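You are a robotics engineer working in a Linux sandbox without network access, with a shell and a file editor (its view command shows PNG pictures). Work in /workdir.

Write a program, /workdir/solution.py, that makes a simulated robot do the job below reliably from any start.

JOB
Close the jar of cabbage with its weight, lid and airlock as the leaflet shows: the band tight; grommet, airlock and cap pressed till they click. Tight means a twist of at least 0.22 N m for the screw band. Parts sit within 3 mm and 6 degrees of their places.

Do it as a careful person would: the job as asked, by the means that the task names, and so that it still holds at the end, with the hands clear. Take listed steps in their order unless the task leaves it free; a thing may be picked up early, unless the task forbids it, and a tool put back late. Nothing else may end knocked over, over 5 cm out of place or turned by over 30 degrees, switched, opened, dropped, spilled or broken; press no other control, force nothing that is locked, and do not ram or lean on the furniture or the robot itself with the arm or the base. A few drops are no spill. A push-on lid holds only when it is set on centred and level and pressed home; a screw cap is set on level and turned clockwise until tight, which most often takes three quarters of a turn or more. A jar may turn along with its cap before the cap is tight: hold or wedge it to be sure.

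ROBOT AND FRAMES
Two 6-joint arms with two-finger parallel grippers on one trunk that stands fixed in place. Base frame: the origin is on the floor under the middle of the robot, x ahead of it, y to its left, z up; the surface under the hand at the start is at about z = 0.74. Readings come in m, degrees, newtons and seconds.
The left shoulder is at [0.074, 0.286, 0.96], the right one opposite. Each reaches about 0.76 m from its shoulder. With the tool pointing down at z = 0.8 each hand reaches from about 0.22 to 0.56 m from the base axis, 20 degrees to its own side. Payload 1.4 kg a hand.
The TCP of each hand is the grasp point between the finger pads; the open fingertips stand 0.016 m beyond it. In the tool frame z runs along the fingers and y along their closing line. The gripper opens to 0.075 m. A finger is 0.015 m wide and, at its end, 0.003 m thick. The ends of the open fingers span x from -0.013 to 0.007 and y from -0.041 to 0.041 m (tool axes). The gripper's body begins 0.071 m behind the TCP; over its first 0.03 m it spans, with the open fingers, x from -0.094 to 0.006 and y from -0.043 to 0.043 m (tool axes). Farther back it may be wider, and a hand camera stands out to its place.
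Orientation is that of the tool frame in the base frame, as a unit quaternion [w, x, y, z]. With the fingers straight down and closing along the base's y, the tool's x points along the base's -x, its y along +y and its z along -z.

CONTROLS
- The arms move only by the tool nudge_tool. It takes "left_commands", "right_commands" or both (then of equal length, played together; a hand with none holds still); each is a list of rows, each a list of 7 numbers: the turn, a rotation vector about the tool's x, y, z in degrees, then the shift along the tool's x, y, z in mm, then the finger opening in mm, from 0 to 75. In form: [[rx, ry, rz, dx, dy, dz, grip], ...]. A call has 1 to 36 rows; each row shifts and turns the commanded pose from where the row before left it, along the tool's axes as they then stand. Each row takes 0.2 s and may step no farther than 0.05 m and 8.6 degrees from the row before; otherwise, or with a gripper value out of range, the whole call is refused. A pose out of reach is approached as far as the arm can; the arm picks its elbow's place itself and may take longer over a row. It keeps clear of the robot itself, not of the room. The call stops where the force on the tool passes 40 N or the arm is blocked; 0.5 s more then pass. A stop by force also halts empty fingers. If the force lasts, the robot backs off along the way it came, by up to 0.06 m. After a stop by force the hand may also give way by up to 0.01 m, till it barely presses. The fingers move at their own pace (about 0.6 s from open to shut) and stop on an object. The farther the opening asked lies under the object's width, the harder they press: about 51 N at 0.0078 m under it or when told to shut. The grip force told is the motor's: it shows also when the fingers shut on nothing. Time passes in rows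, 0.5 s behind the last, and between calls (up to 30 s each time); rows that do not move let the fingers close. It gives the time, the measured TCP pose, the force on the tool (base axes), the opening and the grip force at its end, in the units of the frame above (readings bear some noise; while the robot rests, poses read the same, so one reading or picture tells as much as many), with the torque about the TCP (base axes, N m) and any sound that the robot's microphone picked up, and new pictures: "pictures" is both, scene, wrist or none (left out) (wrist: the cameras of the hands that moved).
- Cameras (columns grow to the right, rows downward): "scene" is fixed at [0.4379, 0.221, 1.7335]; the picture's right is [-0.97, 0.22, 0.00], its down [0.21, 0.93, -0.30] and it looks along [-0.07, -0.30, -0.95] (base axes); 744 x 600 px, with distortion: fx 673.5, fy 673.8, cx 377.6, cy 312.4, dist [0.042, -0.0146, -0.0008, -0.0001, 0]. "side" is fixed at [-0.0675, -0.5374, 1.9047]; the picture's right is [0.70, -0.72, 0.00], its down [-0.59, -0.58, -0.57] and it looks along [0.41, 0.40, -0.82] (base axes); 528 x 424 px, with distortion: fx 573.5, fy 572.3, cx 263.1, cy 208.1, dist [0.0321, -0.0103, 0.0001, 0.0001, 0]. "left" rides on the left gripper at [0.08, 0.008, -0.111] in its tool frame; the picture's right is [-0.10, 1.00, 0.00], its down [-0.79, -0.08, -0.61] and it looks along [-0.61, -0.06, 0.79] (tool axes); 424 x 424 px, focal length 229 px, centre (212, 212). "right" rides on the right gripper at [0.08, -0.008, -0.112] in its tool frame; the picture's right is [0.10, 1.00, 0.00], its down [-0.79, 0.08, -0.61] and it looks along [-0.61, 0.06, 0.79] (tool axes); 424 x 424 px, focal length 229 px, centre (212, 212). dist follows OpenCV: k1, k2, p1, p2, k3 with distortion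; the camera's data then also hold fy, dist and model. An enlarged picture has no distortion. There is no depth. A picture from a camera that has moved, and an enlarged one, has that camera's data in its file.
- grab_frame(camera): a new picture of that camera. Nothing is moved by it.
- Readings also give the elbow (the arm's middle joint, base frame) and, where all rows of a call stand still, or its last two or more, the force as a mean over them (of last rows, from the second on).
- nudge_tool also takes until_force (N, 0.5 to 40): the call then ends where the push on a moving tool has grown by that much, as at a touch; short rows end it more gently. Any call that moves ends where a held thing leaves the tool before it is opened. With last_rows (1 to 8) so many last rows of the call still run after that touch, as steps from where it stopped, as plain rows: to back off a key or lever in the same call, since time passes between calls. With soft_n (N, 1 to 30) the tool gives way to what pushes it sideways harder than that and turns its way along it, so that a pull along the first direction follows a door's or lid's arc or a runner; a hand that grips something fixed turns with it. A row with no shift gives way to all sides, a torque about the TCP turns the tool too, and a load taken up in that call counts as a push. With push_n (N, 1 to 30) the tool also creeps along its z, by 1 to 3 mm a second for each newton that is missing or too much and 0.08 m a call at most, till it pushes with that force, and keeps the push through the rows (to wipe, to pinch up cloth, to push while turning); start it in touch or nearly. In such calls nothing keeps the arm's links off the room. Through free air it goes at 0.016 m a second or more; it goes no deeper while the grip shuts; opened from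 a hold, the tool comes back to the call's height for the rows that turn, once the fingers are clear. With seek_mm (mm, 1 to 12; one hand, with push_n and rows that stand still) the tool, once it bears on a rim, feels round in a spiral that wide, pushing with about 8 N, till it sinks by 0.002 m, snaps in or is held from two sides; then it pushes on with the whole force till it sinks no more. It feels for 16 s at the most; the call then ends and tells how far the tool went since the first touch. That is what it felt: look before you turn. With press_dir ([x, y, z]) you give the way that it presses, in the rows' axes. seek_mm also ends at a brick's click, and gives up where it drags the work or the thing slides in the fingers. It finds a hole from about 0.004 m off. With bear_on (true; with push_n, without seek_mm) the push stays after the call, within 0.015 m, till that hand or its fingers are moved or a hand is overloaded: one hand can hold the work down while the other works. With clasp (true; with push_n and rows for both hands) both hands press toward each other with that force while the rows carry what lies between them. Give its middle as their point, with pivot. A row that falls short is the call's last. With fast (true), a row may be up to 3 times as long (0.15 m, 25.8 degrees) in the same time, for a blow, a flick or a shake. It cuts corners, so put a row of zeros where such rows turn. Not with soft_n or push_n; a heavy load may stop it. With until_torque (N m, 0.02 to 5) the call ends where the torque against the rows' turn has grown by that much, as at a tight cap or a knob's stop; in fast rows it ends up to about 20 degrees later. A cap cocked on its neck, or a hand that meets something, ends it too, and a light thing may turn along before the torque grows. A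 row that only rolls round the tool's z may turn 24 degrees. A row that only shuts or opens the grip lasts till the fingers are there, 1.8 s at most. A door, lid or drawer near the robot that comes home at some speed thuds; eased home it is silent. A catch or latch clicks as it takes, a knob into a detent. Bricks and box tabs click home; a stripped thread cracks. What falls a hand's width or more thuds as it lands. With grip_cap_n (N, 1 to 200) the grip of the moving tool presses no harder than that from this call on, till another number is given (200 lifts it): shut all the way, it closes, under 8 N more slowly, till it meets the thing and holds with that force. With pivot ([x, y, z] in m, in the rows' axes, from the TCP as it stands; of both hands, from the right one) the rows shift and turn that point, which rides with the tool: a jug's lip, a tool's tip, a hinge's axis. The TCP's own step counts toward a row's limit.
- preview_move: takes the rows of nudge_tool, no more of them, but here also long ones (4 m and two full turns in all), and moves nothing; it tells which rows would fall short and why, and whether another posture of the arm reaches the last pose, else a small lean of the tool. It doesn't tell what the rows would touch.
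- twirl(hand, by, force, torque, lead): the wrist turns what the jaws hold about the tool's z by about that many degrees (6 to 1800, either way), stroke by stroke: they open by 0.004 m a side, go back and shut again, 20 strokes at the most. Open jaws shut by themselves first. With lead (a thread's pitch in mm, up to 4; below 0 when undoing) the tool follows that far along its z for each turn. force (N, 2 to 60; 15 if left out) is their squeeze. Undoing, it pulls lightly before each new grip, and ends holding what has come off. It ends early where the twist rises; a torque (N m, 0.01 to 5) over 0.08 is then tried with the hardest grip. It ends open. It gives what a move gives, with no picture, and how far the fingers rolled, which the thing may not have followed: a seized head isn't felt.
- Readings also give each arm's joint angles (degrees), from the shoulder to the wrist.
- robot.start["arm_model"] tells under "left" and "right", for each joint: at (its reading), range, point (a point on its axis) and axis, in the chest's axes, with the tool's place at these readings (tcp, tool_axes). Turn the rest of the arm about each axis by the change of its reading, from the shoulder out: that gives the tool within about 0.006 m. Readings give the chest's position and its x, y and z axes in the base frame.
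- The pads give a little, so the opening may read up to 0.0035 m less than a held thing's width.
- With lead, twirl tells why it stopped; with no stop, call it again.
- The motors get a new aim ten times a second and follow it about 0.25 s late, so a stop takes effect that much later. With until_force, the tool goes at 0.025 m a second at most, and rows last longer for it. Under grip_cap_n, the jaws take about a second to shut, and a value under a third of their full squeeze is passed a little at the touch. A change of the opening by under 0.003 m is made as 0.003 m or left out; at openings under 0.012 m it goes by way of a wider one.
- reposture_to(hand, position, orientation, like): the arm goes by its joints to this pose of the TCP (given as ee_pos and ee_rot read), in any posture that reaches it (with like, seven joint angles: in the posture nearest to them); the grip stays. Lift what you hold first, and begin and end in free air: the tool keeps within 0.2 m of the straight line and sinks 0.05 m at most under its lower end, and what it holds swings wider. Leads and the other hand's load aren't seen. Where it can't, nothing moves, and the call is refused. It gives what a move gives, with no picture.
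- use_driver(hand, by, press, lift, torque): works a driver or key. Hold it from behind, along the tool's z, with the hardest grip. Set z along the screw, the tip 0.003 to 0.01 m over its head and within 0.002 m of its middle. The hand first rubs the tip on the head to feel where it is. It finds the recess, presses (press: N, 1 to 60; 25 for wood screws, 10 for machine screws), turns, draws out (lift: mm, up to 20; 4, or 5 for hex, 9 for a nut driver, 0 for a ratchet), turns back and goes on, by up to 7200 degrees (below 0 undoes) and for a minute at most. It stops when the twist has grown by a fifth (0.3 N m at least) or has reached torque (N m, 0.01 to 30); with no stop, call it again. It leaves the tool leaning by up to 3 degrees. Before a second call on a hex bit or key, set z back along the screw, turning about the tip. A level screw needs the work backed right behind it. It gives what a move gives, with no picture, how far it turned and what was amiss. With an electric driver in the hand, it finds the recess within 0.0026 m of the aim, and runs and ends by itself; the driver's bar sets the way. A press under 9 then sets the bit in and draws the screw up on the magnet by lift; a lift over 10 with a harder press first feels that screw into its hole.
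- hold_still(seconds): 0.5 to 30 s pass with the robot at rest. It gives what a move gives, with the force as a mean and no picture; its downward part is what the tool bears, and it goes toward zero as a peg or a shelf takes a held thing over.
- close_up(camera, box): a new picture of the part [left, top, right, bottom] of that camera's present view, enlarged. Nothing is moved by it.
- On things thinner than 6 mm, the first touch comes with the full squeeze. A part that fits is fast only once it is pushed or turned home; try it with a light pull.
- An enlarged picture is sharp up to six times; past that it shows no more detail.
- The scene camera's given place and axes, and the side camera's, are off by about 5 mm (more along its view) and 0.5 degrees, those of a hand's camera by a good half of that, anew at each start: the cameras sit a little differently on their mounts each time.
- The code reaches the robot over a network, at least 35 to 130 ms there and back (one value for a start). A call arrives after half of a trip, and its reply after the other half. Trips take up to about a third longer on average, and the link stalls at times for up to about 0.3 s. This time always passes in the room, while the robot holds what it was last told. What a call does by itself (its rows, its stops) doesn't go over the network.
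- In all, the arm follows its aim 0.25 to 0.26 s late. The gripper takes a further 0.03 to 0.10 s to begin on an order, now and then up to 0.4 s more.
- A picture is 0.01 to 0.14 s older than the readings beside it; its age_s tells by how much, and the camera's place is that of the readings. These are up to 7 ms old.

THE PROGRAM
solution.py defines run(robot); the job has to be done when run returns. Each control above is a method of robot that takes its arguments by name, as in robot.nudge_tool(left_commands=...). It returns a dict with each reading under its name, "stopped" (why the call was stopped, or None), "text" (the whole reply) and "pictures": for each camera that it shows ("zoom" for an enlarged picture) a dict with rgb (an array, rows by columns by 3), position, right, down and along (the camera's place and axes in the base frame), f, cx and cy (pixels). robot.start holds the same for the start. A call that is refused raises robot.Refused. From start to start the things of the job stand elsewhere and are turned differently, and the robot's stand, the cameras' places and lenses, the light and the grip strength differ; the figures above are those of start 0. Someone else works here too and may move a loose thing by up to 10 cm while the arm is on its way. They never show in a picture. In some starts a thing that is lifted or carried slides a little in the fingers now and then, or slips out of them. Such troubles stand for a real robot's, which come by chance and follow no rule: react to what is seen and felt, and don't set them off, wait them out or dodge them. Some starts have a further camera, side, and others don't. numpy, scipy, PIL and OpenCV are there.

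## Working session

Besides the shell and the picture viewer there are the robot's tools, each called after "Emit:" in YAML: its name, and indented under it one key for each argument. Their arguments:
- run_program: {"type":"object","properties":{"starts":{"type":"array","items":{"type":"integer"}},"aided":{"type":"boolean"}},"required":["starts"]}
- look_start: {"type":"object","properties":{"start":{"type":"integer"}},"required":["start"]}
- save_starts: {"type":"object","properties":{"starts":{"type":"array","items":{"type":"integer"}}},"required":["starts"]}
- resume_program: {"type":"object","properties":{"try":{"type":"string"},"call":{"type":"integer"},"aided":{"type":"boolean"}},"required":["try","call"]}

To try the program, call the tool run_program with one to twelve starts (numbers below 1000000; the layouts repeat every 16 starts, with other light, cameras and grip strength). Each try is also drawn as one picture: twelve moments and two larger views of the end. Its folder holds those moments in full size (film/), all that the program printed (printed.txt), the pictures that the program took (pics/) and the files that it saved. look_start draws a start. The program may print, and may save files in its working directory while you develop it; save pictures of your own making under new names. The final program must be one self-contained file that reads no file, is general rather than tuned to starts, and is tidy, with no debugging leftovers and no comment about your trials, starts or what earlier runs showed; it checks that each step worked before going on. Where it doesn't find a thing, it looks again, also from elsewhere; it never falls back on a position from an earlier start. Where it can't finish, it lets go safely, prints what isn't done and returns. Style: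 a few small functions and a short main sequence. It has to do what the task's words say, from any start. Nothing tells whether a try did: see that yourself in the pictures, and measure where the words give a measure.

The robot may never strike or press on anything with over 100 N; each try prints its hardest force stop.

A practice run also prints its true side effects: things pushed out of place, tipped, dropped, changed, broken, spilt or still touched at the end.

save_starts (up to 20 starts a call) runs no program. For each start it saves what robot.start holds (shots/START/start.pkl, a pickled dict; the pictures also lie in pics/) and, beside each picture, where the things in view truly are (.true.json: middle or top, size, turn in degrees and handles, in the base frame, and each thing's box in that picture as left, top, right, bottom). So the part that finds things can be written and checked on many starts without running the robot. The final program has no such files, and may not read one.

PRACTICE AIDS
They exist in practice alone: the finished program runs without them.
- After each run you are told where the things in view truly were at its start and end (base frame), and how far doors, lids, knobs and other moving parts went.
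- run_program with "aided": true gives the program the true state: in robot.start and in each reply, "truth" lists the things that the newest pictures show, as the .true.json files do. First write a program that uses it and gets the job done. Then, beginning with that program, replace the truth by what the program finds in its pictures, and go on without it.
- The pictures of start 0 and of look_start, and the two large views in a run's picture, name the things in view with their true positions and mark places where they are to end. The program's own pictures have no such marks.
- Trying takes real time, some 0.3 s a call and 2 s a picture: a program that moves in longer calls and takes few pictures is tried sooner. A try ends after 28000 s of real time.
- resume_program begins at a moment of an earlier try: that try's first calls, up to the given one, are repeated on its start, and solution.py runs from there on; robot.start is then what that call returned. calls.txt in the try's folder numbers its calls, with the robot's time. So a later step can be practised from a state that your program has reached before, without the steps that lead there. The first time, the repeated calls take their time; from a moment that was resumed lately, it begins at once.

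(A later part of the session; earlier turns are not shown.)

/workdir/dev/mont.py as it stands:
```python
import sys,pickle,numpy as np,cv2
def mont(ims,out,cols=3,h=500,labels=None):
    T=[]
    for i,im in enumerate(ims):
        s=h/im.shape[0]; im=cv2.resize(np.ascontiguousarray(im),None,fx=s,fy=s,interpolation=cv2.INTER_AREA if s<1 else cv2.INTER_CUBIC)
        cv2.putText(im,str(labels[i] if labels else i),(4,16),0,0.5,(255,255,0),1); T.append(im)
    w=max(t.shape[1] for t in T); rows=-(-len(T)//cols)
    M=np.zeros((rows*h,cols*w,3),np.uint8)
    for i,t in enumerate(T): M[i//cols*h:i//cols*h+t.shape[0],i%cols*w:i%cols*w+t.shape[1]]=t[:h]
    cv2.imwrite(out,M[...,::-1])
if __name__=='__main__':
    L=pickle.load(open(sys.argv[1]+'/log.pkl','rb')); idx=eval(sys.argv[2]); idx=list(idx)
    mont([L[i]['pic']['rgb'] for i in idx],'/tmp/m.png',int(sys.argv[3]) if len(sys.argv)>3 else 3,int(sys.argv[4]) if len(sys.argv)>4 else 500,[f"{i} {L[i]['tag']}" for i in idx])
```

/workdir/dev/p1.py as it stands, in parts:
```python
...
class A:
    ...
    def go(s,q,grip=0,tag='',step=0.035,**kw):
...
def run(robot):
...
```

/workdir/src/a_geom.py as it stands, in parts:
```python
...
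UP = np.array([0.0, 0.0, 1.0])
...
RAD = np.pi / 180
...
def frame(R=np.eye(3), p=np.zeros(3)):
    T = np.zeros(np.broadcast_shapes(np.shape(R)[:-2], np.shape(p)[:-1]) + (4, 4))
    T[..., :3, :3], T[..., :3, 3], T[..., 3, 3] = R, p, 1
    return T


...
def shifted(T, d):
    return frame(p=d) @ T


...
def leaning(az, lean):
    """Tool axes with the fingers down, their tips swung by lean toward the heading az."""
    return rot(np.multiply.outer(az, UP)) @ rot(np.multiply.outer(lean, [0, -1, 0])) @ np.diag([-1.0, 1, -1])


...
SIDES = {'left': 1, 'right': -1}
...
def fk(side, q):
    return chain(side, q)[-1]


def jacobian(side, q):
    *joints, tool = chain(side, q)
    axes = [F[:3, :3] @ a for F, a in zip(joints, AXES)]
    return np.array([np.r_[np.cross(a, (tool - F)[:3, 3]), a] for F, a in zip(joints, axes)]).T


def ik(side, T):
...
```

```bash
cd /workdir; cat > /tmp/a.py <<'E'
exec(open('src/a_geom.py').read())
import pickle
np.set_printoptions(precision=2,suppress=True,linewidth=200)
import matplotlib
E
python3 /tmp/a.py 2>&1 | tail -1; cat > /tmp/a.py <<'E'
exec(open('src/a_geom.py').read())
import pickle
np.set_printoptions(precision=2,suppress=True,linewidth=200)
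for run in('007_start0','007_start16'):
  D=pickle.load(open(f'runs/{run}/log.pkl','rb'))
  for side,L in D.items():
    for tag in('r0','r1'):
        G=[l for l in L if l[0]==tag];e=np.array([l[1]-l[2] for l in G])/RAD;tau=np.array([jacobian(side,l[2]).T@l[3] for l in G])
        print(run,side,tag,'mid',(e.max(0)+e.min(0))/2,'half',np.ptp(e,axis=0)/2,'Kp',np.array([np.polyfit(e[:,j]*RAD,tau[:,j],1)[0] for j in range(6)]).round(0))
    if run=='007_start0' and side=='left':
      for l in L:
        if l[0] in('down','up'): print(l[0],(fk(side,l[1])[:3,3]*1000).round(1),(fk(side,l[2])[:3,3]*1000).round(1),(l[1]-l[2])/RAD,l[3][:3],jacobian(side,l[2]).T@l[3])
    G=[l for l in L if l[0] in('down','up')];e=np.array([l[1]-l[2] for l in G]);tau=np.array([jacobian(side,l[2]).T@l[3] for l in G])
    print('Kp press',np.array([np.polyfit(tau[:,j],e[:,j],1)[0]**-1 for j in range(6)]).round(0))
E
python3 /tmp/a.py
```

```text
ModuleNotFoundError: No module named 'matplotlib'
007_start0 left r0 mid [-0.13 -0.04  0.08 -0.12 -0.06  0.03] half [0.34 0.57 0.64 0.49 0.33 0.39] Kp [-35.  -3.  -8.   7.   5.  -3.]
007_start0 left r1 mid [-0.05 -0.09 -0.01  0.05 -0.19 -0.  ] half [0.37 0.67 0.51 0.61 0.53 0.3 ] Kp [ -8.  -9. -28.   1.  -5.  -0.]
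down [440. 440. 795.] [442.  439.2 800.7] [ 0.13  0.86  0.1  -0.39  0.31 -0.45] [0.5 0.4 1.6] [ 0.06 -0.71 -0.67 -0.27  0.01  0.02]
down [440. 440. 790.] [441.8 439.1 795.2] [ 0.13  0.83 -0.01 -0.25  0.31 -0.45] [0.5 0.1 1.1] [-0.05 -0.49 -0.48 -0.19 -0.04  0.  ]
down [440. 440. 785.] [441.7 439.  790.2] [ 0.13  0.92 -0.22  0.    0.29 -0.32] [-0.5 -0.1  0.6] [ 0.   -0.1   0.09  0.11 -0.01  0.03]
down [440. 440. 780.] [441.1 439.3 785.4] [ 0.06  0.98 -0.19 -0.22  0.31 -0.4 ] [0.4 0.1 0.8] [-0.04 -0.36 -0.36 -0.14 -0.01  0.02]
down [440. 440. 775.] [441.2 439.3 780.1] [ 0.01  0.92 -0.18 -0.19  0.44 -0.41] [ 0.  -0.3  0.5] [-0.15 -0.17 -0.08 -0.01 -0.08  0.02]
down [440. 440. 770.] [441.4 439.4 775.5] [ 0.01  0.96 -0.12 -0.29  0.45 -0.42] [-0.3  0.2  0.7] [ 0.1  -0.22 -0.08  0.    0.03  0.03]
down [440. 440. 765.] [440.6 439.4 770.2] [-0.02  0.99 -0.22 -0.33  0.41 -0.34] [-0.5 -0.4  0. ] [-0.09  0.14  0.28  0.16 -0.04 -0.  ]
down [440. 440. 760.] [440.7 439.5 764.1] [-0.03  0.79 -0.24 -0.11  0.42 -0.35] [0.  0.1 0.9] [ 0.01 -0.35 -0.23 -0.08 -0.04  0.  ]
down [440. 440. 755.] [442.1 440.1 760.3] [-0.06  0.82  0.06 -0.34  0.45 -0.36] [0.4 0.4 0.7] [ 0.08 -0.33 -0.35 -0.14 -0.01  0.  ]
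down [440. 440. 750.] [441.9 440.1 759.4] [-0.03  1.67 -0.21 -0.65  0.36 -0.34] [-2.5 -0.6  7.3] [ 0.06 -2.27 -0.67  0.    0.04  0.08]
down [440. 440. 745.] [441.9 439.9 758.9] [-0.    2.49 -0.16 -1.52  0.35 -0.32] [-3.1 -2.5  9.5] [-0.54 -2.84 -0.66  0.13 -0.2  -0.02]
down [440. 440. 740.] [441.6 440.2 758.5] [-0.06  3.37 -0.16 -2.39  0.38 -0.37] [-6.3 -3.5 13.3] [-0.43 -3.54 -0.07  0.66 -0.19 -0.07]
down [440. 440. 735.] [441.7 439.9 758.1] [-0.01  4.23 -0.14 -3.27  0.35 -0.33] [-7.7 -2.5 17.4] [ 0.08 -4.93 -0.66  0.53  0.02  0.04]
down [440. 440. 730.] [441.9 440.2 757.7] [-0.05  5.05 -0.06 -4.18  0.37 -0.35] [-10.1  -3.2  21.1] [ 0.21 -5.83 -0.47  0.81  0.08 -0.  ]
down [440. 440. 725.] [441.9 440.3 757.2] [-0.06  5.91 -0.07 -5.03  0.38 -0.37] [-12.8  -3.8  26.1] [ 0.32 -7.22 -0.54  1.    0.08  0.03]
up [440. 440. 730.] [441.9 440.4 757.6] [-0.08  5.03 -0.04 -4.17  0.39 -0.38] [-10.6  -4.3  24.1] [-0.19 -6.87 -0.89  0.7  -0.09  0.02]
up [440. 440. 735.] [441.9 440.3 758. ] [-0.06  4.16 -0.06 -3.3   0.38 -0.37] [-8.2 -3.5 19.5] [-0.24 -5.61 -0.85  0.51 -0.09  0.03]
up [440. 440. 740.] [441.9 440.  758.5] [-0.02  3.34 -0.11 -2.42  0.36 -0.33] [-7.1 -3.3 16.2] [-0.27 -4.58 -0.55  0.51 -0.11 -0.02]
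up [440. 440. 745.] [441.9 440.  758.9] [-0.02  2.49 -0.15 -1.53  0.36 -0.33] [-6.3 -2.4 12.2] [-0.03 -3.25 -0.02  0.61 -0.01  0.  ]
up [440. 440. 750.] [441.9 440.2 759.3] [-0.05  1.64 -0.2  -0.63  0.37 -0.35] [-2.3 -1.5  8.4] [-0.27 -2.63 -0.85 -0.02 -0.14 -0.02]
up [440. 440. 755.] [441.9 440.1 759.8] [-0.03  0.85 -0.3   0.27  0.36 -0.34] [-1.  -1.6  4.2] [-0.48 -1.31 -0.39 -0.   -0.21 -0.05]
up [440. 440. 760.] [442.1 440.3 760.3] [-0.05  0.02 -0.34  1.14  0.37 -0.36] [ 0.  -0.7 -0.3] [-0.23  0.12  0.13  0.04 -0.06 -0.04]
up [440. 440. 765.] [438.3 438.5 761.1] [-0.02 -0.42 -0.51  0.76  0.4  -0.25] [ 1.4  0.8 -1.3] [ 0.06  0.16 -0.38 -0.28  0.04  0.07]
up [440. 440. 770.] [437.9 438.7 765.7] [-0.07 -0.43 -0.62  0.89  0.42 -0.29] [1.2 0.8 0. ] [ 0.11 -0.26 -0.58 -0.31  0.07  0.06]
up [440. 440. 775.] [435.9 437.8 769.8] [-0.02 -0.36 -0.86  0.7   0.34 -0.28] [ 0.8 -0.3 -1. ] [-0.28  0.26 -0.02 -0.07 -0.1   0.04]
Kp press [1682.  -78. -290.  -14. 1073.  203.]
007_start0 right r0 mid [ 0.03  0.23  0.07 -0.1   0.    0.03] half [0.3  0.67 0.57 0.56 0.32 0.49] Kp [  0.  -2. -34.  -1.  -4.  -0.]
007_start0 right r1 mid [ 0.11  0.34 -0.25  0.03 -0.08  0.07] half [0.21 0.64 0.73 0.43 0.43 0.51] Kp [ -7.   8. -41.  -0.  -5.  -3.]
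Kp press [ 421.  -78. -269.  -14. -529.  286.]
007_start16 left r0 mid [-0.05 -0.17  0.12 -0.02 -0.06  0.13] half [0.28 0.56 0.68 0.53 0.38 0.26] Kp [-29.   4. -42.   8.  -2.  -4.]
007_start16 left r1 mid [ 0.03 -0.11  0.13 -0.35 -0.08  0.02] half [0.39 0.75 0.5  0.55 0.59 0.47] Kp [-33. -15. -55. -12.   7.   2.]
Kp press [ 897.  -77. -125.  -12.  637. -536.]
007_start16 right r0 mid [-0.03  0.03 -0.02  0.02  0.05 -0.04] half [0.36 0.7  0.55 0.51 0.31 0.41] Kp [-24.  -7. -25.  -4.   8.  -2.]
007_start16 right r1 mid [ 0.03  0.26 -0.31 -0.07  0.23 -0.03] half [0.28 0.64 0.46 0.53 0.46 0.63] Kp [  9.  -7. -26.  -8.  -2.  -3.]
Kp press [3585.  -81. -240.  -14. -610.  162.]
```

```bash
cd /workdir; cat > /tmp/a.py <<'E'
exec(open('src/a_geom.py').read())
import pickle
np.set_printoptions(precision=2,suppress=True,linewidth=200)
for run in('007_start0','007_start16'):
  D=pickle.load(open(f'runs/{run}/log.pkl','rb'))
  for side,L in D.items():
    for tag in('r0','r1'):
        I=[i for i,l in enumerate(L) if l[0]==tag]
        c=np.array([L[i][1] for i in I])/RAD;m=np.array([L[i][2] for i in I])/RAD;p=np.array([L[i-1][2] for i in I])/RAD
        out=[]
        for j in range(6):
            s=least_squares(lambda x:np.clip(p[:,j],c[:,j]-x[0]-x[1],c[:,j]-x[0]+x[1])-m[:,j],[0,.3]);out.append([*s.x,s.fun.std()])
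        out=np.array(out).T
        print(run[4:],side,tag,'mid',out[0],'b',out[1],'rms',out[2],'creep',(L[I[-1]+1][2]-L[I[-1]][2])/RAD)
D=pickle.load(open(f'runs/007_start0/log.pkl','rb'));L=D['left']
for j in (1,3):
  print(np.array([[ (L[i][1][j]-L[i-1][2][j])/RAD,(L[i][2][j]-L[i-1][2][j])/RAD] for i in range(1,26)]).T)
E
python3 /tmp/a.py
```

```text
start0 left r0 mid [-0.1  -0.08  0.03 -0.09 -0.04 -0.1 ] b [0.16 0.53 0.4  0.34 0.12 0.2 ] rms [0.08 0.08 0.15 0.16 0.12 0.09] creep [ 0.04  0.03 -0.06  0.03 -0.02  0.04]
start0 left r1 mid [-0.04 -0.16  0.04 -0.03 -0.09  0.07] b [0.18 0.61 0.32 0.18 0.36 0.15] rms [0.11 0.07 0.14 0.26 0.16 0.09] creep [ 0.01  0.03 -0.11  0.12 -0.05  0.12]
start0 right r0 mid [ 0.02  0.11 -0.05 -0.15 -0.03  0.04] b [0.21 0.54 0.3  0.3  0.19 0.26] rms [0.07 0.11 0.13 0.16 0.12 0.13] creep [-0.02 -0.   -0.02  0.02  0.01 -0.01]
start0 right r1 mid [ 0.07  0.24 -0.23  0.02 -0.08  0.02] b [0.08 0.54 0.46 0.23 0.25 0.36] rms [0.09 0.08 0.16 0.15 0.12 0.1 ] creep [ 0.05  0.05 -0.17 -0.01 -0.02  0.08]
start16 left r0 mid [-0.02 -0.2   0.03  0.04 -0.08  0.06] b [0.14 0.53 0.46 0.27 0.14 0.12] rms [0.09 0.06 0.13 0.15 0.14 0.11] creep [ 0.03  0.02 -0.07  0.05 -0.01  0.02]
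start16 left r1 mid [ 0.   -0.17  0.09 -0.29  0.01 -0.06] b [0.22 0.68 0.24 0.24 0.29 0.24] rms [0.11 0.07 0.17 0.19 0.21 0.11] creep [-0.01  0.04 -0.11  0.1  -0.04  0.11]
start16 right r0 mid [-0.03 -0.69 -0.04 -0.03  0.08 -0.04] b [0.21 1.24 0.43 0.3  0.14 0.34] rms [0.13 0.07 0.09 0.14 0.14 0.1 ] creep [ 0.08 -0.02  0.05 -0.03 -0.04  0.07]
start16 right r1 mid [-0.03  0.15 -0.26  0.04  0.27 -0.06] b [0.1  0.52 0.33 0.13 0.34 0.37] rms [0.12 0.09 0.14 0.2  0.14 0.12] creep [-0.02 -0.08  0.14 -0.21  0.06  0.03]
[[-0.46  0.12 -0.09  0.29  0.15  0.06 -0.09  0.13  0.55  0.42 -0.15  0.31 -0.12  0.59  0.6   0.85 -0.03 -0.65 -0.54 -0.8  -0.36 -0.31  0.12  0.35  0.04]
 [-0.24  0.09 -0.04  0.09 -0.06  0.06  0.02 -0.03  0.14  0.03 -0.04  0.1  -0.07  0.06  0.13  0.46  0.08 -0.06 -0.09 -0.19 -0.03 -0.04  0.06  0.   -0.11]]
[[-0.45 -0.84 -0.8  -0.03 -0.33  0.05  0.54  0.18 -0.52 -0.1  -0.41 -1.2  -0.84 -0.61  0.57  0.15 -0.12 -0.68 -0.02  0.64 -0.18 -0.27  0.38  0.63  0.38]
 [-0.06 -0.23 -0.21 -0.02 -0.14  0.05  0.18  0.24 -0.15  0.12  0.04 -0.69 -0.27 -0.54  0.25 -0.1   0.28 -0.4  -0.23  0.43 -0.1  -0.09  0.01  0.29  0.45]]
```

```bash
cd /workdir; python3 - <<'E'
s=open('dev/p1.py').read()
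s=s[:s.index('def run')]+'''
KP=np.array([80,80,80,10,10,10.])
def run(robot):
 with open('out.txt','w') as f, contextlib.redirect_stdout(f):
  for (side,sg),lean in zip(SIDES.items(),(35,50)):
    a=A(robot,side)
    T=frame(leaning(20*sg*RAD,lean*RAD),[0.55,0.46*sg,0.95]);a.go(ik(side,T),tag='big')
    T=shifted(T,[0,0,-0.17]);a.go(ik(side,T),tag='big')
    for i in range(22):
        T=shifted(T,[0,0,-0.004]);a.go(ik(side,T),tag='down')
        if (fk(side,a.m)-T)[2,3]>0.011: break
    q0=a.m.copy();J=jacobian(side,q0);print(q0/RAD)
    for F in (2,4,8,12,16,20,24,28,32,36,40,44,30,15,0):
        a.go(q0+J[:3].T@(-F*UP)/KP,tag='F')
        print(F,a.q/RAD,(a.m-q0)/RAD,(fk(side,a.m)-fk(side,q0))[:3,3]*1000,a.w,a.last['stopped'])
        if a.last['stopped'] or 'short' in a.last['text']: print(a.last['text'][:700]);break
    a.go(a.q+ik(side,shifted(fk(side,a.m),[0,0,0.15]))-a.m,tag='big');print((a.q-a.m)/RAD)
'''
open('dev/p2.py','w').write(s)
E
cat src/a_geom.py dev/p2.py > solution.py
```

```text
(no output)
```

Emit:
run_program:
  starts: [0]
  aided: true

```text
start 0: the program ran to its end; ended at 38 s after 36 calls; force stops 0; side effects: none; picture: runs/008_start0/film.png
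truly, at the start (base frame, m): fermenting jar middle [0.416, -0.057, 0.821], turned -108.0 degrees; clay weight middle [0.484, 0.08, 0.768], turned -101.0 degrees; sealing ring middle [0.527, 0.19, 0.762], turned 180.0 degrees; pierced lid middle [0.34, 0.094, 0.761], turned 22.0 degrees; float bell middle [0.511, -0.32, 0.756], turned -43.0 degrees; screw band middle [0.383, 0.229, 0.763], turned -133.0 degrees; rubber grommet middle [0.512, -0.262, 0.748], turned -57.0 degrees; airlock body middle [0.459, -0.158, 0.757], turned 87.0 degrees; airlock cap middle [0.352, -0.287, 0.758], turned -79.0 degrees; airlock board middle [0.43, -0.26, 0.749], turned -90.0 degrees; lid board middle [0.448, 0.134, 0.749], turned -101.0 degrees
truly, at the end (base frame, m): fermenting jar middle [0.416, -0.057, 0.821], turned -108.0 degrees; clay weight middle [0.484, 0.08, 0.768], turned -101.0 degrees; sealing ring middle [0.527, 0.19, 0.762], turned 180.0 degrees; pierced lid middle [0.34, 0.094, 0.761], turned 22.0 degrees; float bell middle [0.511, -0.32, 0.756], turned -43.0 degrees; screw band middle [0.383, 0.229, 0.763], turned -133.0 degrees; rubber grommet middle [0.512, -0.262, 0.748], turned -57.0 degrees; airlock body middle [0.459, -0.158, 0.757], turned 87.0 degrees; airlock cap middle [0.352, -0.287, 0.758], turned -79.0 degrees; airlock board middle [0.43, -0.26, 0.749], turned -90.0 degrees; lid board middle [0.448, 0.134, 0.749], turned -101.0 degrees
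```

```bash
cd /workdir; cat runs/008_start0/out.txt
```

```text
[17.956 47.632 94.526  2.435  1.07  -2.011]
2 [17.956 48.343 94.957  3.62   1.055 -2.008] [-0.014 -0.071 -0.117  0.297  0.024 -0.008] [-0.1 -0.1  0.7] [ 0.9  -0.2   2.2   0.    0.    0.01] None
4 [17.956 49.054 95.388  4.805  1.041 -2.006] [ 0.146  0.021 -0.068  0.26  -0.053  0.127] [-1.   1.  -0.3] [-1.6   0.    4.3   0.01 -0.04  0.05] None
8 [17.956 50.475 96.251  7.174  1.011 -2.001] [ 0.168  0.103  0.027  0.09  -0.032  0.037] [-1.3  1.1 -1.2] [ 0.    0.7   9.8  -0.01  0.   -0.01] None
12 [17.956 51.896 97.113  9.543  0.982 -1.995] [ 0.174  0.29  -0.158  0.57  -0.088  0.043] [-2.5  0.6 -2.7] [ 0.1  -0.5  10.9   0.04 -0.01  0.  ] None
16 [17.956 53.317 97.976 11.913  0.953 -1.99 ] [ 0.141  0.353  0.06   0.531  0.097 -0.032] [-4.   0.3 -4.3] [-0.3   0.2  15.   -0.01 -0.02 -0.03] None
20 [17.956 54.739 98.838 14.282  0.924 -1.985] [ 0.008 -0.126  0.166 -1.288  0.086 -0.036] [4.  1.6 2.6] [-0.3  -0.1   0.2   0.01 -0.05 -0.02] stopped in row 1 (left hand): the arm was blocked (hand on something outside); the commanded pose is now the measured one
clock: 17.5
left_ee_pos: [0.5545, 0.4622, 0.7625]
left_ee_rot: [0.31, -0.168, 0.934, 0.053]
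left_force: [-0.3, -0.1, 0.2]
left_ft_torque: [0.01, -0.05, -0.02]
left_width: 0.0
left_grip_force: 39.2
left_joint angles: [-18.0, 47.6, 0.0, 94.6, 1.3, 91.1, 2.0]
left_elbow: [0.264, 0.3659, 1.138]
right_ee_pos: [0.3107, -0.2444, 1.0137]
right_ee_rot: [0.001, 0.002, 1.0, -0.002]
right_force: [0.0, -0.6, 0.0]
right_ft_torque: [-0.01, 0.01, 0.0]
right_width: 0.075
right_grip_force: 0.0
right_joint angles: [10.8, 6.4, 0.0, 90.1, 83.4, 90.2, 10.9]
right_elbow: [0.1089, -0.291, 1.2219]
left joints allow a turn about the tool's z of: [120.0, -120.0]
chest position: [0.0001, -0.0001, 0.9599]
chest axes: [[
[ 0.123 12.29  -7.573 16.392 -0.274  0.145]
[-17.644  47.091 111.269 -28.908  -1.541   1.762]
2 [-17.644  47.803 111.704 -27.102  -1.518   1.758] [ 0.059 -0.074 -0.046  0.287  0.052  0.064] [-0.1  0.8  0.1] [-2.4   0.7   5.2   0.01 -0.05 -0.04] None
4 [-17.644  48.515 112.139 -25.296  -1.495   1.755] [-0.034 -0.037 -0.017  0.331  0.061  0.102] [-0.8  0.2 -0.5] [-1.    0.4   4.7  -0.03  0.    0.  ] None
8 [-17.644  49.939 113.009 -21.685  -1.45    1.748] [-0.029 -0.014  0.021  0.514  0.084 -0.026] [-1.7  0.5 -1.4] [-2.2  -0.9   9.5   0.03  0.   -0.02] None
12 [-17.644  51.363 113.879 -18.073  -1.404   1.742] [ 0.089  0.065 -0.002  0.863 -0.032  0.001] [-2.7  1.6 -2.9] [-2.1   0.7  12.4   0.   -0.11  0.  ] None
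16 [-17.644  52.787 114.749 -14.462  -1.359   1.735] [ 0.136  0.    -0.062 -1.066 -0.114  0.151] [ 4.  -0.2  3.3] [ 0.   -0.3   0.7  -0.01 -0.06  0.02] stopped in row 1 (right hand): the arm was blocked (hand on something outside); the commanded pose is now the measured one
clock: 36.5
left_ee_pos: [0.5171, 0.4488, 0.8911]
left_ee_rot: [0.284, -0.169, 0.943, 0.049]
left_force: [-0.6, 0.0, 0.8]
left_ft_torque: [0.02, -0.01, 0.01]
left_width: 0.0
left_grip_force: 38.8
left_joint angles: [-17.8, 28.2, 0.0, 93.4, 25.0, 91.2, 2.1]
left_elbow: [0.1981, 0.3439, 1.193]
right_ee_pos: [0.5558, -0.4599, 0.7508]
right_ee_rot: [0.43, 0.158, 0.886, -0.072]
right_force: [0.0, -0.3, 0.7]
right_ft_torque: [-0.01, -0.06, 0.02]
right_width: 0.0
right_grip_force: 39.1
right_joint angles: [-17.5, 47.1, 0.0, 111.2, -30.0, 91.6, 1.8]
right_elbow: [0.2629, -0.3641, 1.1399]
right joints allow a turn about the tool's z of: [120.0, -120.0]
chest position: [0.0001, -0.0001, 0.9599]
chest 
[-0.095 10.797 -7.297 19.187  0.265 -0.135]
```

```bash
cd /workdir
python3 - <<'E'
import pickle,sys
sys.path.insert(0,'dev')
from mont import mont
ims=[];lab=[]
for r in ('005_start2','005_start15','005_start31'):
    L=pickle.load(open(f'runs/{r}/log.pkl','rb'))
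    for i,e in enumerate(L):
        if 'jar' in e['tag']: ims.append(e['pic']['rgb']);lab.append(f"{r[4:]} {i} {e['cam']}")
print(lab)
mont(ims[:8],'/tmp/m.png',4,424,lab)
E
```

```text
['start2 1 scene', 'start2 45 left', 'start2 47 left', 'start2 49 left', 'start2 51 left', 'start2 85 right', 'start2 87 right', 'start2 89 right', 'start2 91 right', 'start15 1 scene', 'start15 45 left', 'start15 47 left', 'start15 49 left', 'start15 51 left', 'start15 85 right', 'start15 87 right', 'start15 89 right', 'start15 91 right', 'start31 1 scene', 'start31 45 left', 'start31 47 left', 'start31 49 left', 'start31 51 left', 'start31 85 right', 'start31 87 right', 'start31 89 right', 'start31 91 right']
```

View /tmp/m.png

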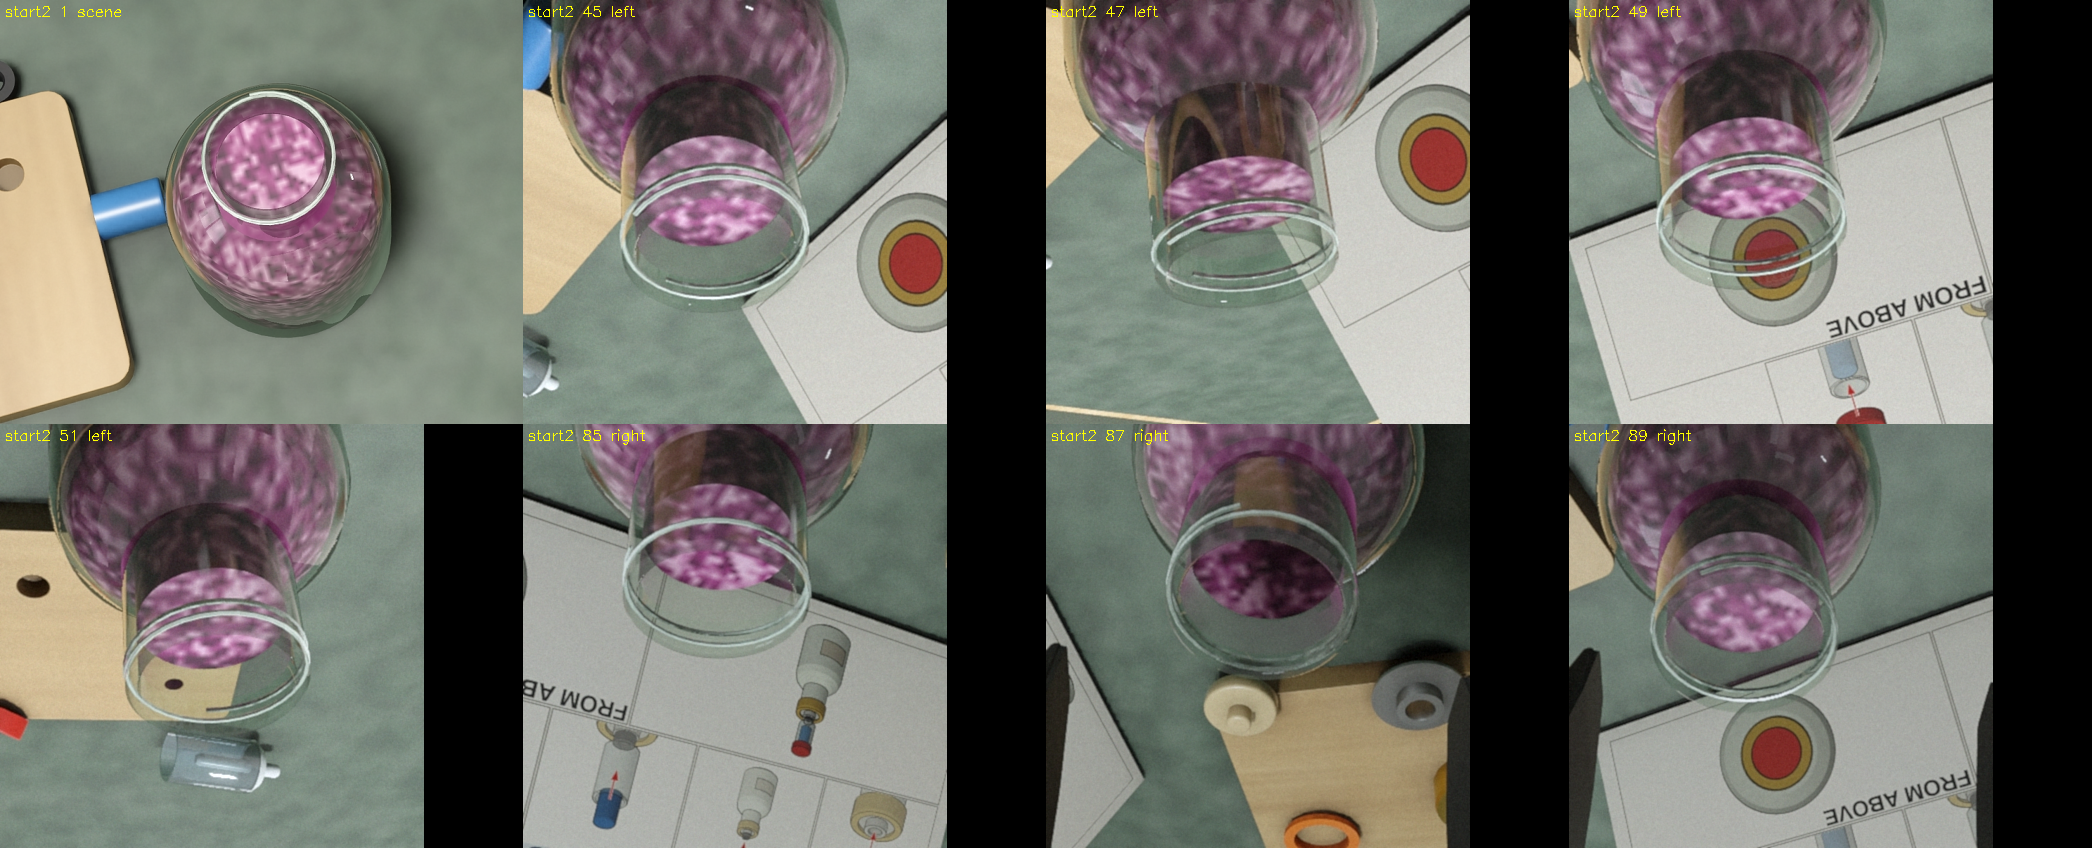

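```bash
cd /workdir; cat > /tmp/a.py <<'E'
import pickle,json,glob,sys,cv2,numpy as np
sys.path.insert(0,'dev')
from mont import mont
np.set_printoptions(precision=2,suppress=True,linewidth=200)
rows=[];miss=[]
names=['clay weight','sealing ring','pierced lid','screw band','rubber grommet','airlock body','float bell','airlock cap','fermenting jar']
M=np.zeros((9*64,32*64,3),np.uint8)
for n in range(32):
    s=pickle.load(open(f'shots/{n}/start.pkl','rb'));p=s['pictures']['scene'];im=p['rgb']
    t={x['name']:x for x in json.load(open(glob.glob(f'shots/{n}/pics/*scene*.true.json')[0]))['things']}
    miss.append(11-len(t))
    for i,k in enumerate(names):
        if k in t:
            l,tp,r,b=t[k]['box'];c=np.array([l+r,tp+b])/2;h=max(r-l,b-tp)*0.7
            M[i*64:i*64+64,n*64:n*64+64]=cv2.warpAffine(im,np.array([[32/h,0,32-c[0]*32/h],[0,32/h,32-c[1]*32/h]]),(64,64))
    l,tp,r,b=t['lid board']['box'];B=np.percentile(im[tp+25:b-25,l+25:r-25].reshape(-1,3),70,axis=0)
    g=im.reshape(-1,3).astype(float);G=np.median(g[(g[:,1]>g[:,0]*1.03)&(g[:,1]>g[:,2])],0)
    rows.append(np.r_[B,G])
print(miss);print(np.array(rows).T.astype(int))
cv2.imwrite('/tmp/m.png',M[...,::-1])
E
python3 /tmp/a.py
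```

```text
Traceback (most recent call last):
  File "/tmp/a.py", line 16, in <module>
    l,tp,r,b=t['lid board']['box'];B=np.percentile(im[tp+25:b-25,l+25:r-25].reshape(-1,3),70,axis=0)
             ~^^^^^^^^^^^^^
KeyError: 'lid board'
```

View /tmp/m.png

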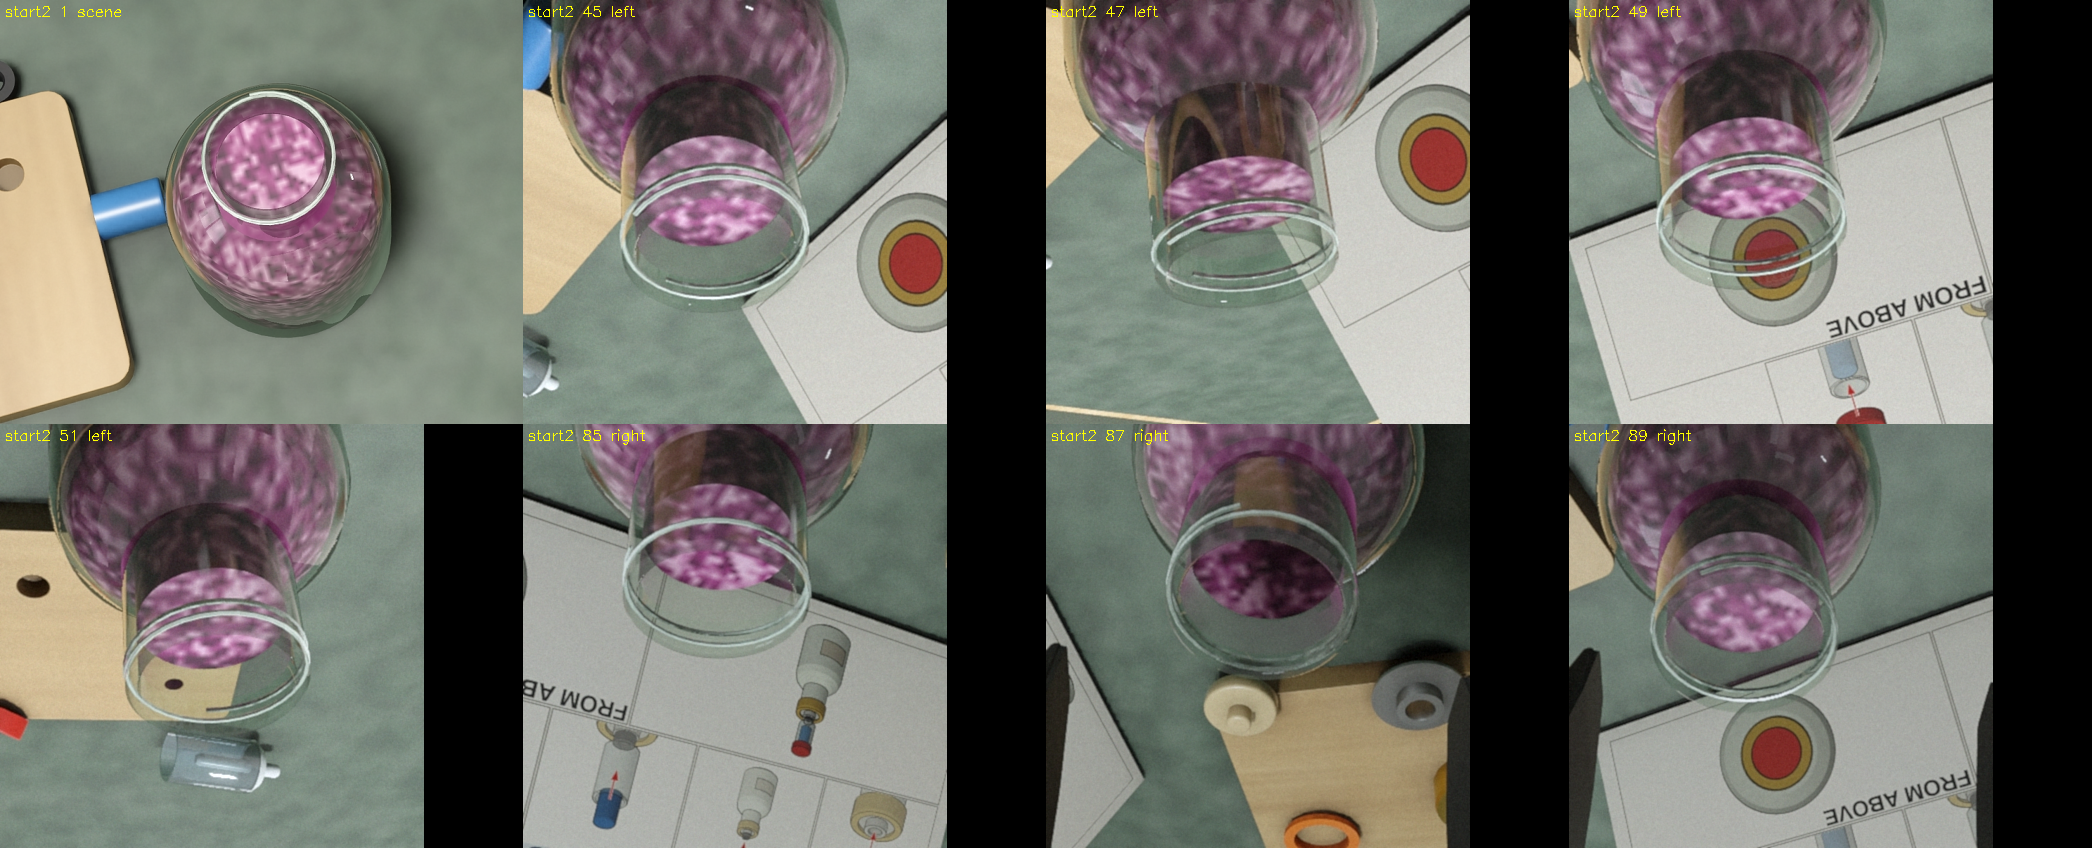

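```bash
cd /workdir; cat > /tmp/a.py <<'E'
import pickle,json,glob,sys,cv2,numpy as np
np.set_printoptions(precision=2,suppress=True,linewidth=200)
rows=[]
names=['clay weight','sealing ring','pierced lid','screw band','rubber grommet','airlock body','float bell','airlock cap','fermenting jar']
M=np.zeros((9*48,32*48,3),np.uint8)
for n in range(32):
    s=pickle.load(open(f'shots/{n}/start.pkl','rb'));p=s['pictures']['scene'];im=p['rgb']
    t={x['name']:x for x in json.load(open(glob.glob(f'shots/{n}/pics/*scene*.true.json')[0]))['things']}
    for i,k in enumerate(names):
        if k in t:
            l,tp,r,b=t[k]['box'];c=np.array([l+r,tp+b])/2;h=max(r-l,b-tp)*0.7
            M[i*48:i*48+48,n*48:n*48+48]=cv2.warpAffine(im,np.array([[24/h,0,24-c[0]*24/h],[0,24/h,24-c[1]*24/h]]),(48,48))
    if 'lid board' not in t: continue
    l,tp,r,b=t['lid board']['box'];B=np.percentile(im[tp+25:b-25,l+25:r-25].reshape(-1,3),70,axis=0)
    g=im.reshape(-1,3).astype(float);G=np.median(g[(g[:,1]>g[:,0]*1.03)&(g[:,1]>g[:,2])],0)
    rows.append(np.r_[B,G])
print(np.array(rows).T.astype(int))
cv2.imwrite('/tmp/m.png',M[...,::-1])
E
python3 /tmp/a.py
```

```text
[[232 214 220 148 178 217 213 188 175 184 189 211 208 183 183 218 214 195 216 214 216 193 182 221 185 205 184 191 200 179 214]
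 [205 194 192 129 161 190 196 159 151 161 159 181 187 165 154 200 189 178 182 185 193 174 172 190 157 178 157 170 173 151 191]
 [160 171 146 102 130 154 163 116 114 126 119 135 155 132 119 164 161 138 135 146 157 142 136 150 117 143 119 128 145 117 149]
 [142 124 129  93  90 123 136 113  95 127 102 132 122 111  97 140 127 117 132 120 139 108 112 125 100 122 126 116 112  95 132]
 [150 135 142 100 103 132 152 119 102 134 107 138 132 123 105 153 134 131 138 129 147 121 127 132 106 131 133 128 124 100 141]
 [125 126 126  89  92 117 141 103  87 119  90 114 118 111  93 139 120 119 118 114 132 109 116 114  87 121 117 111 121  86 122]]
```

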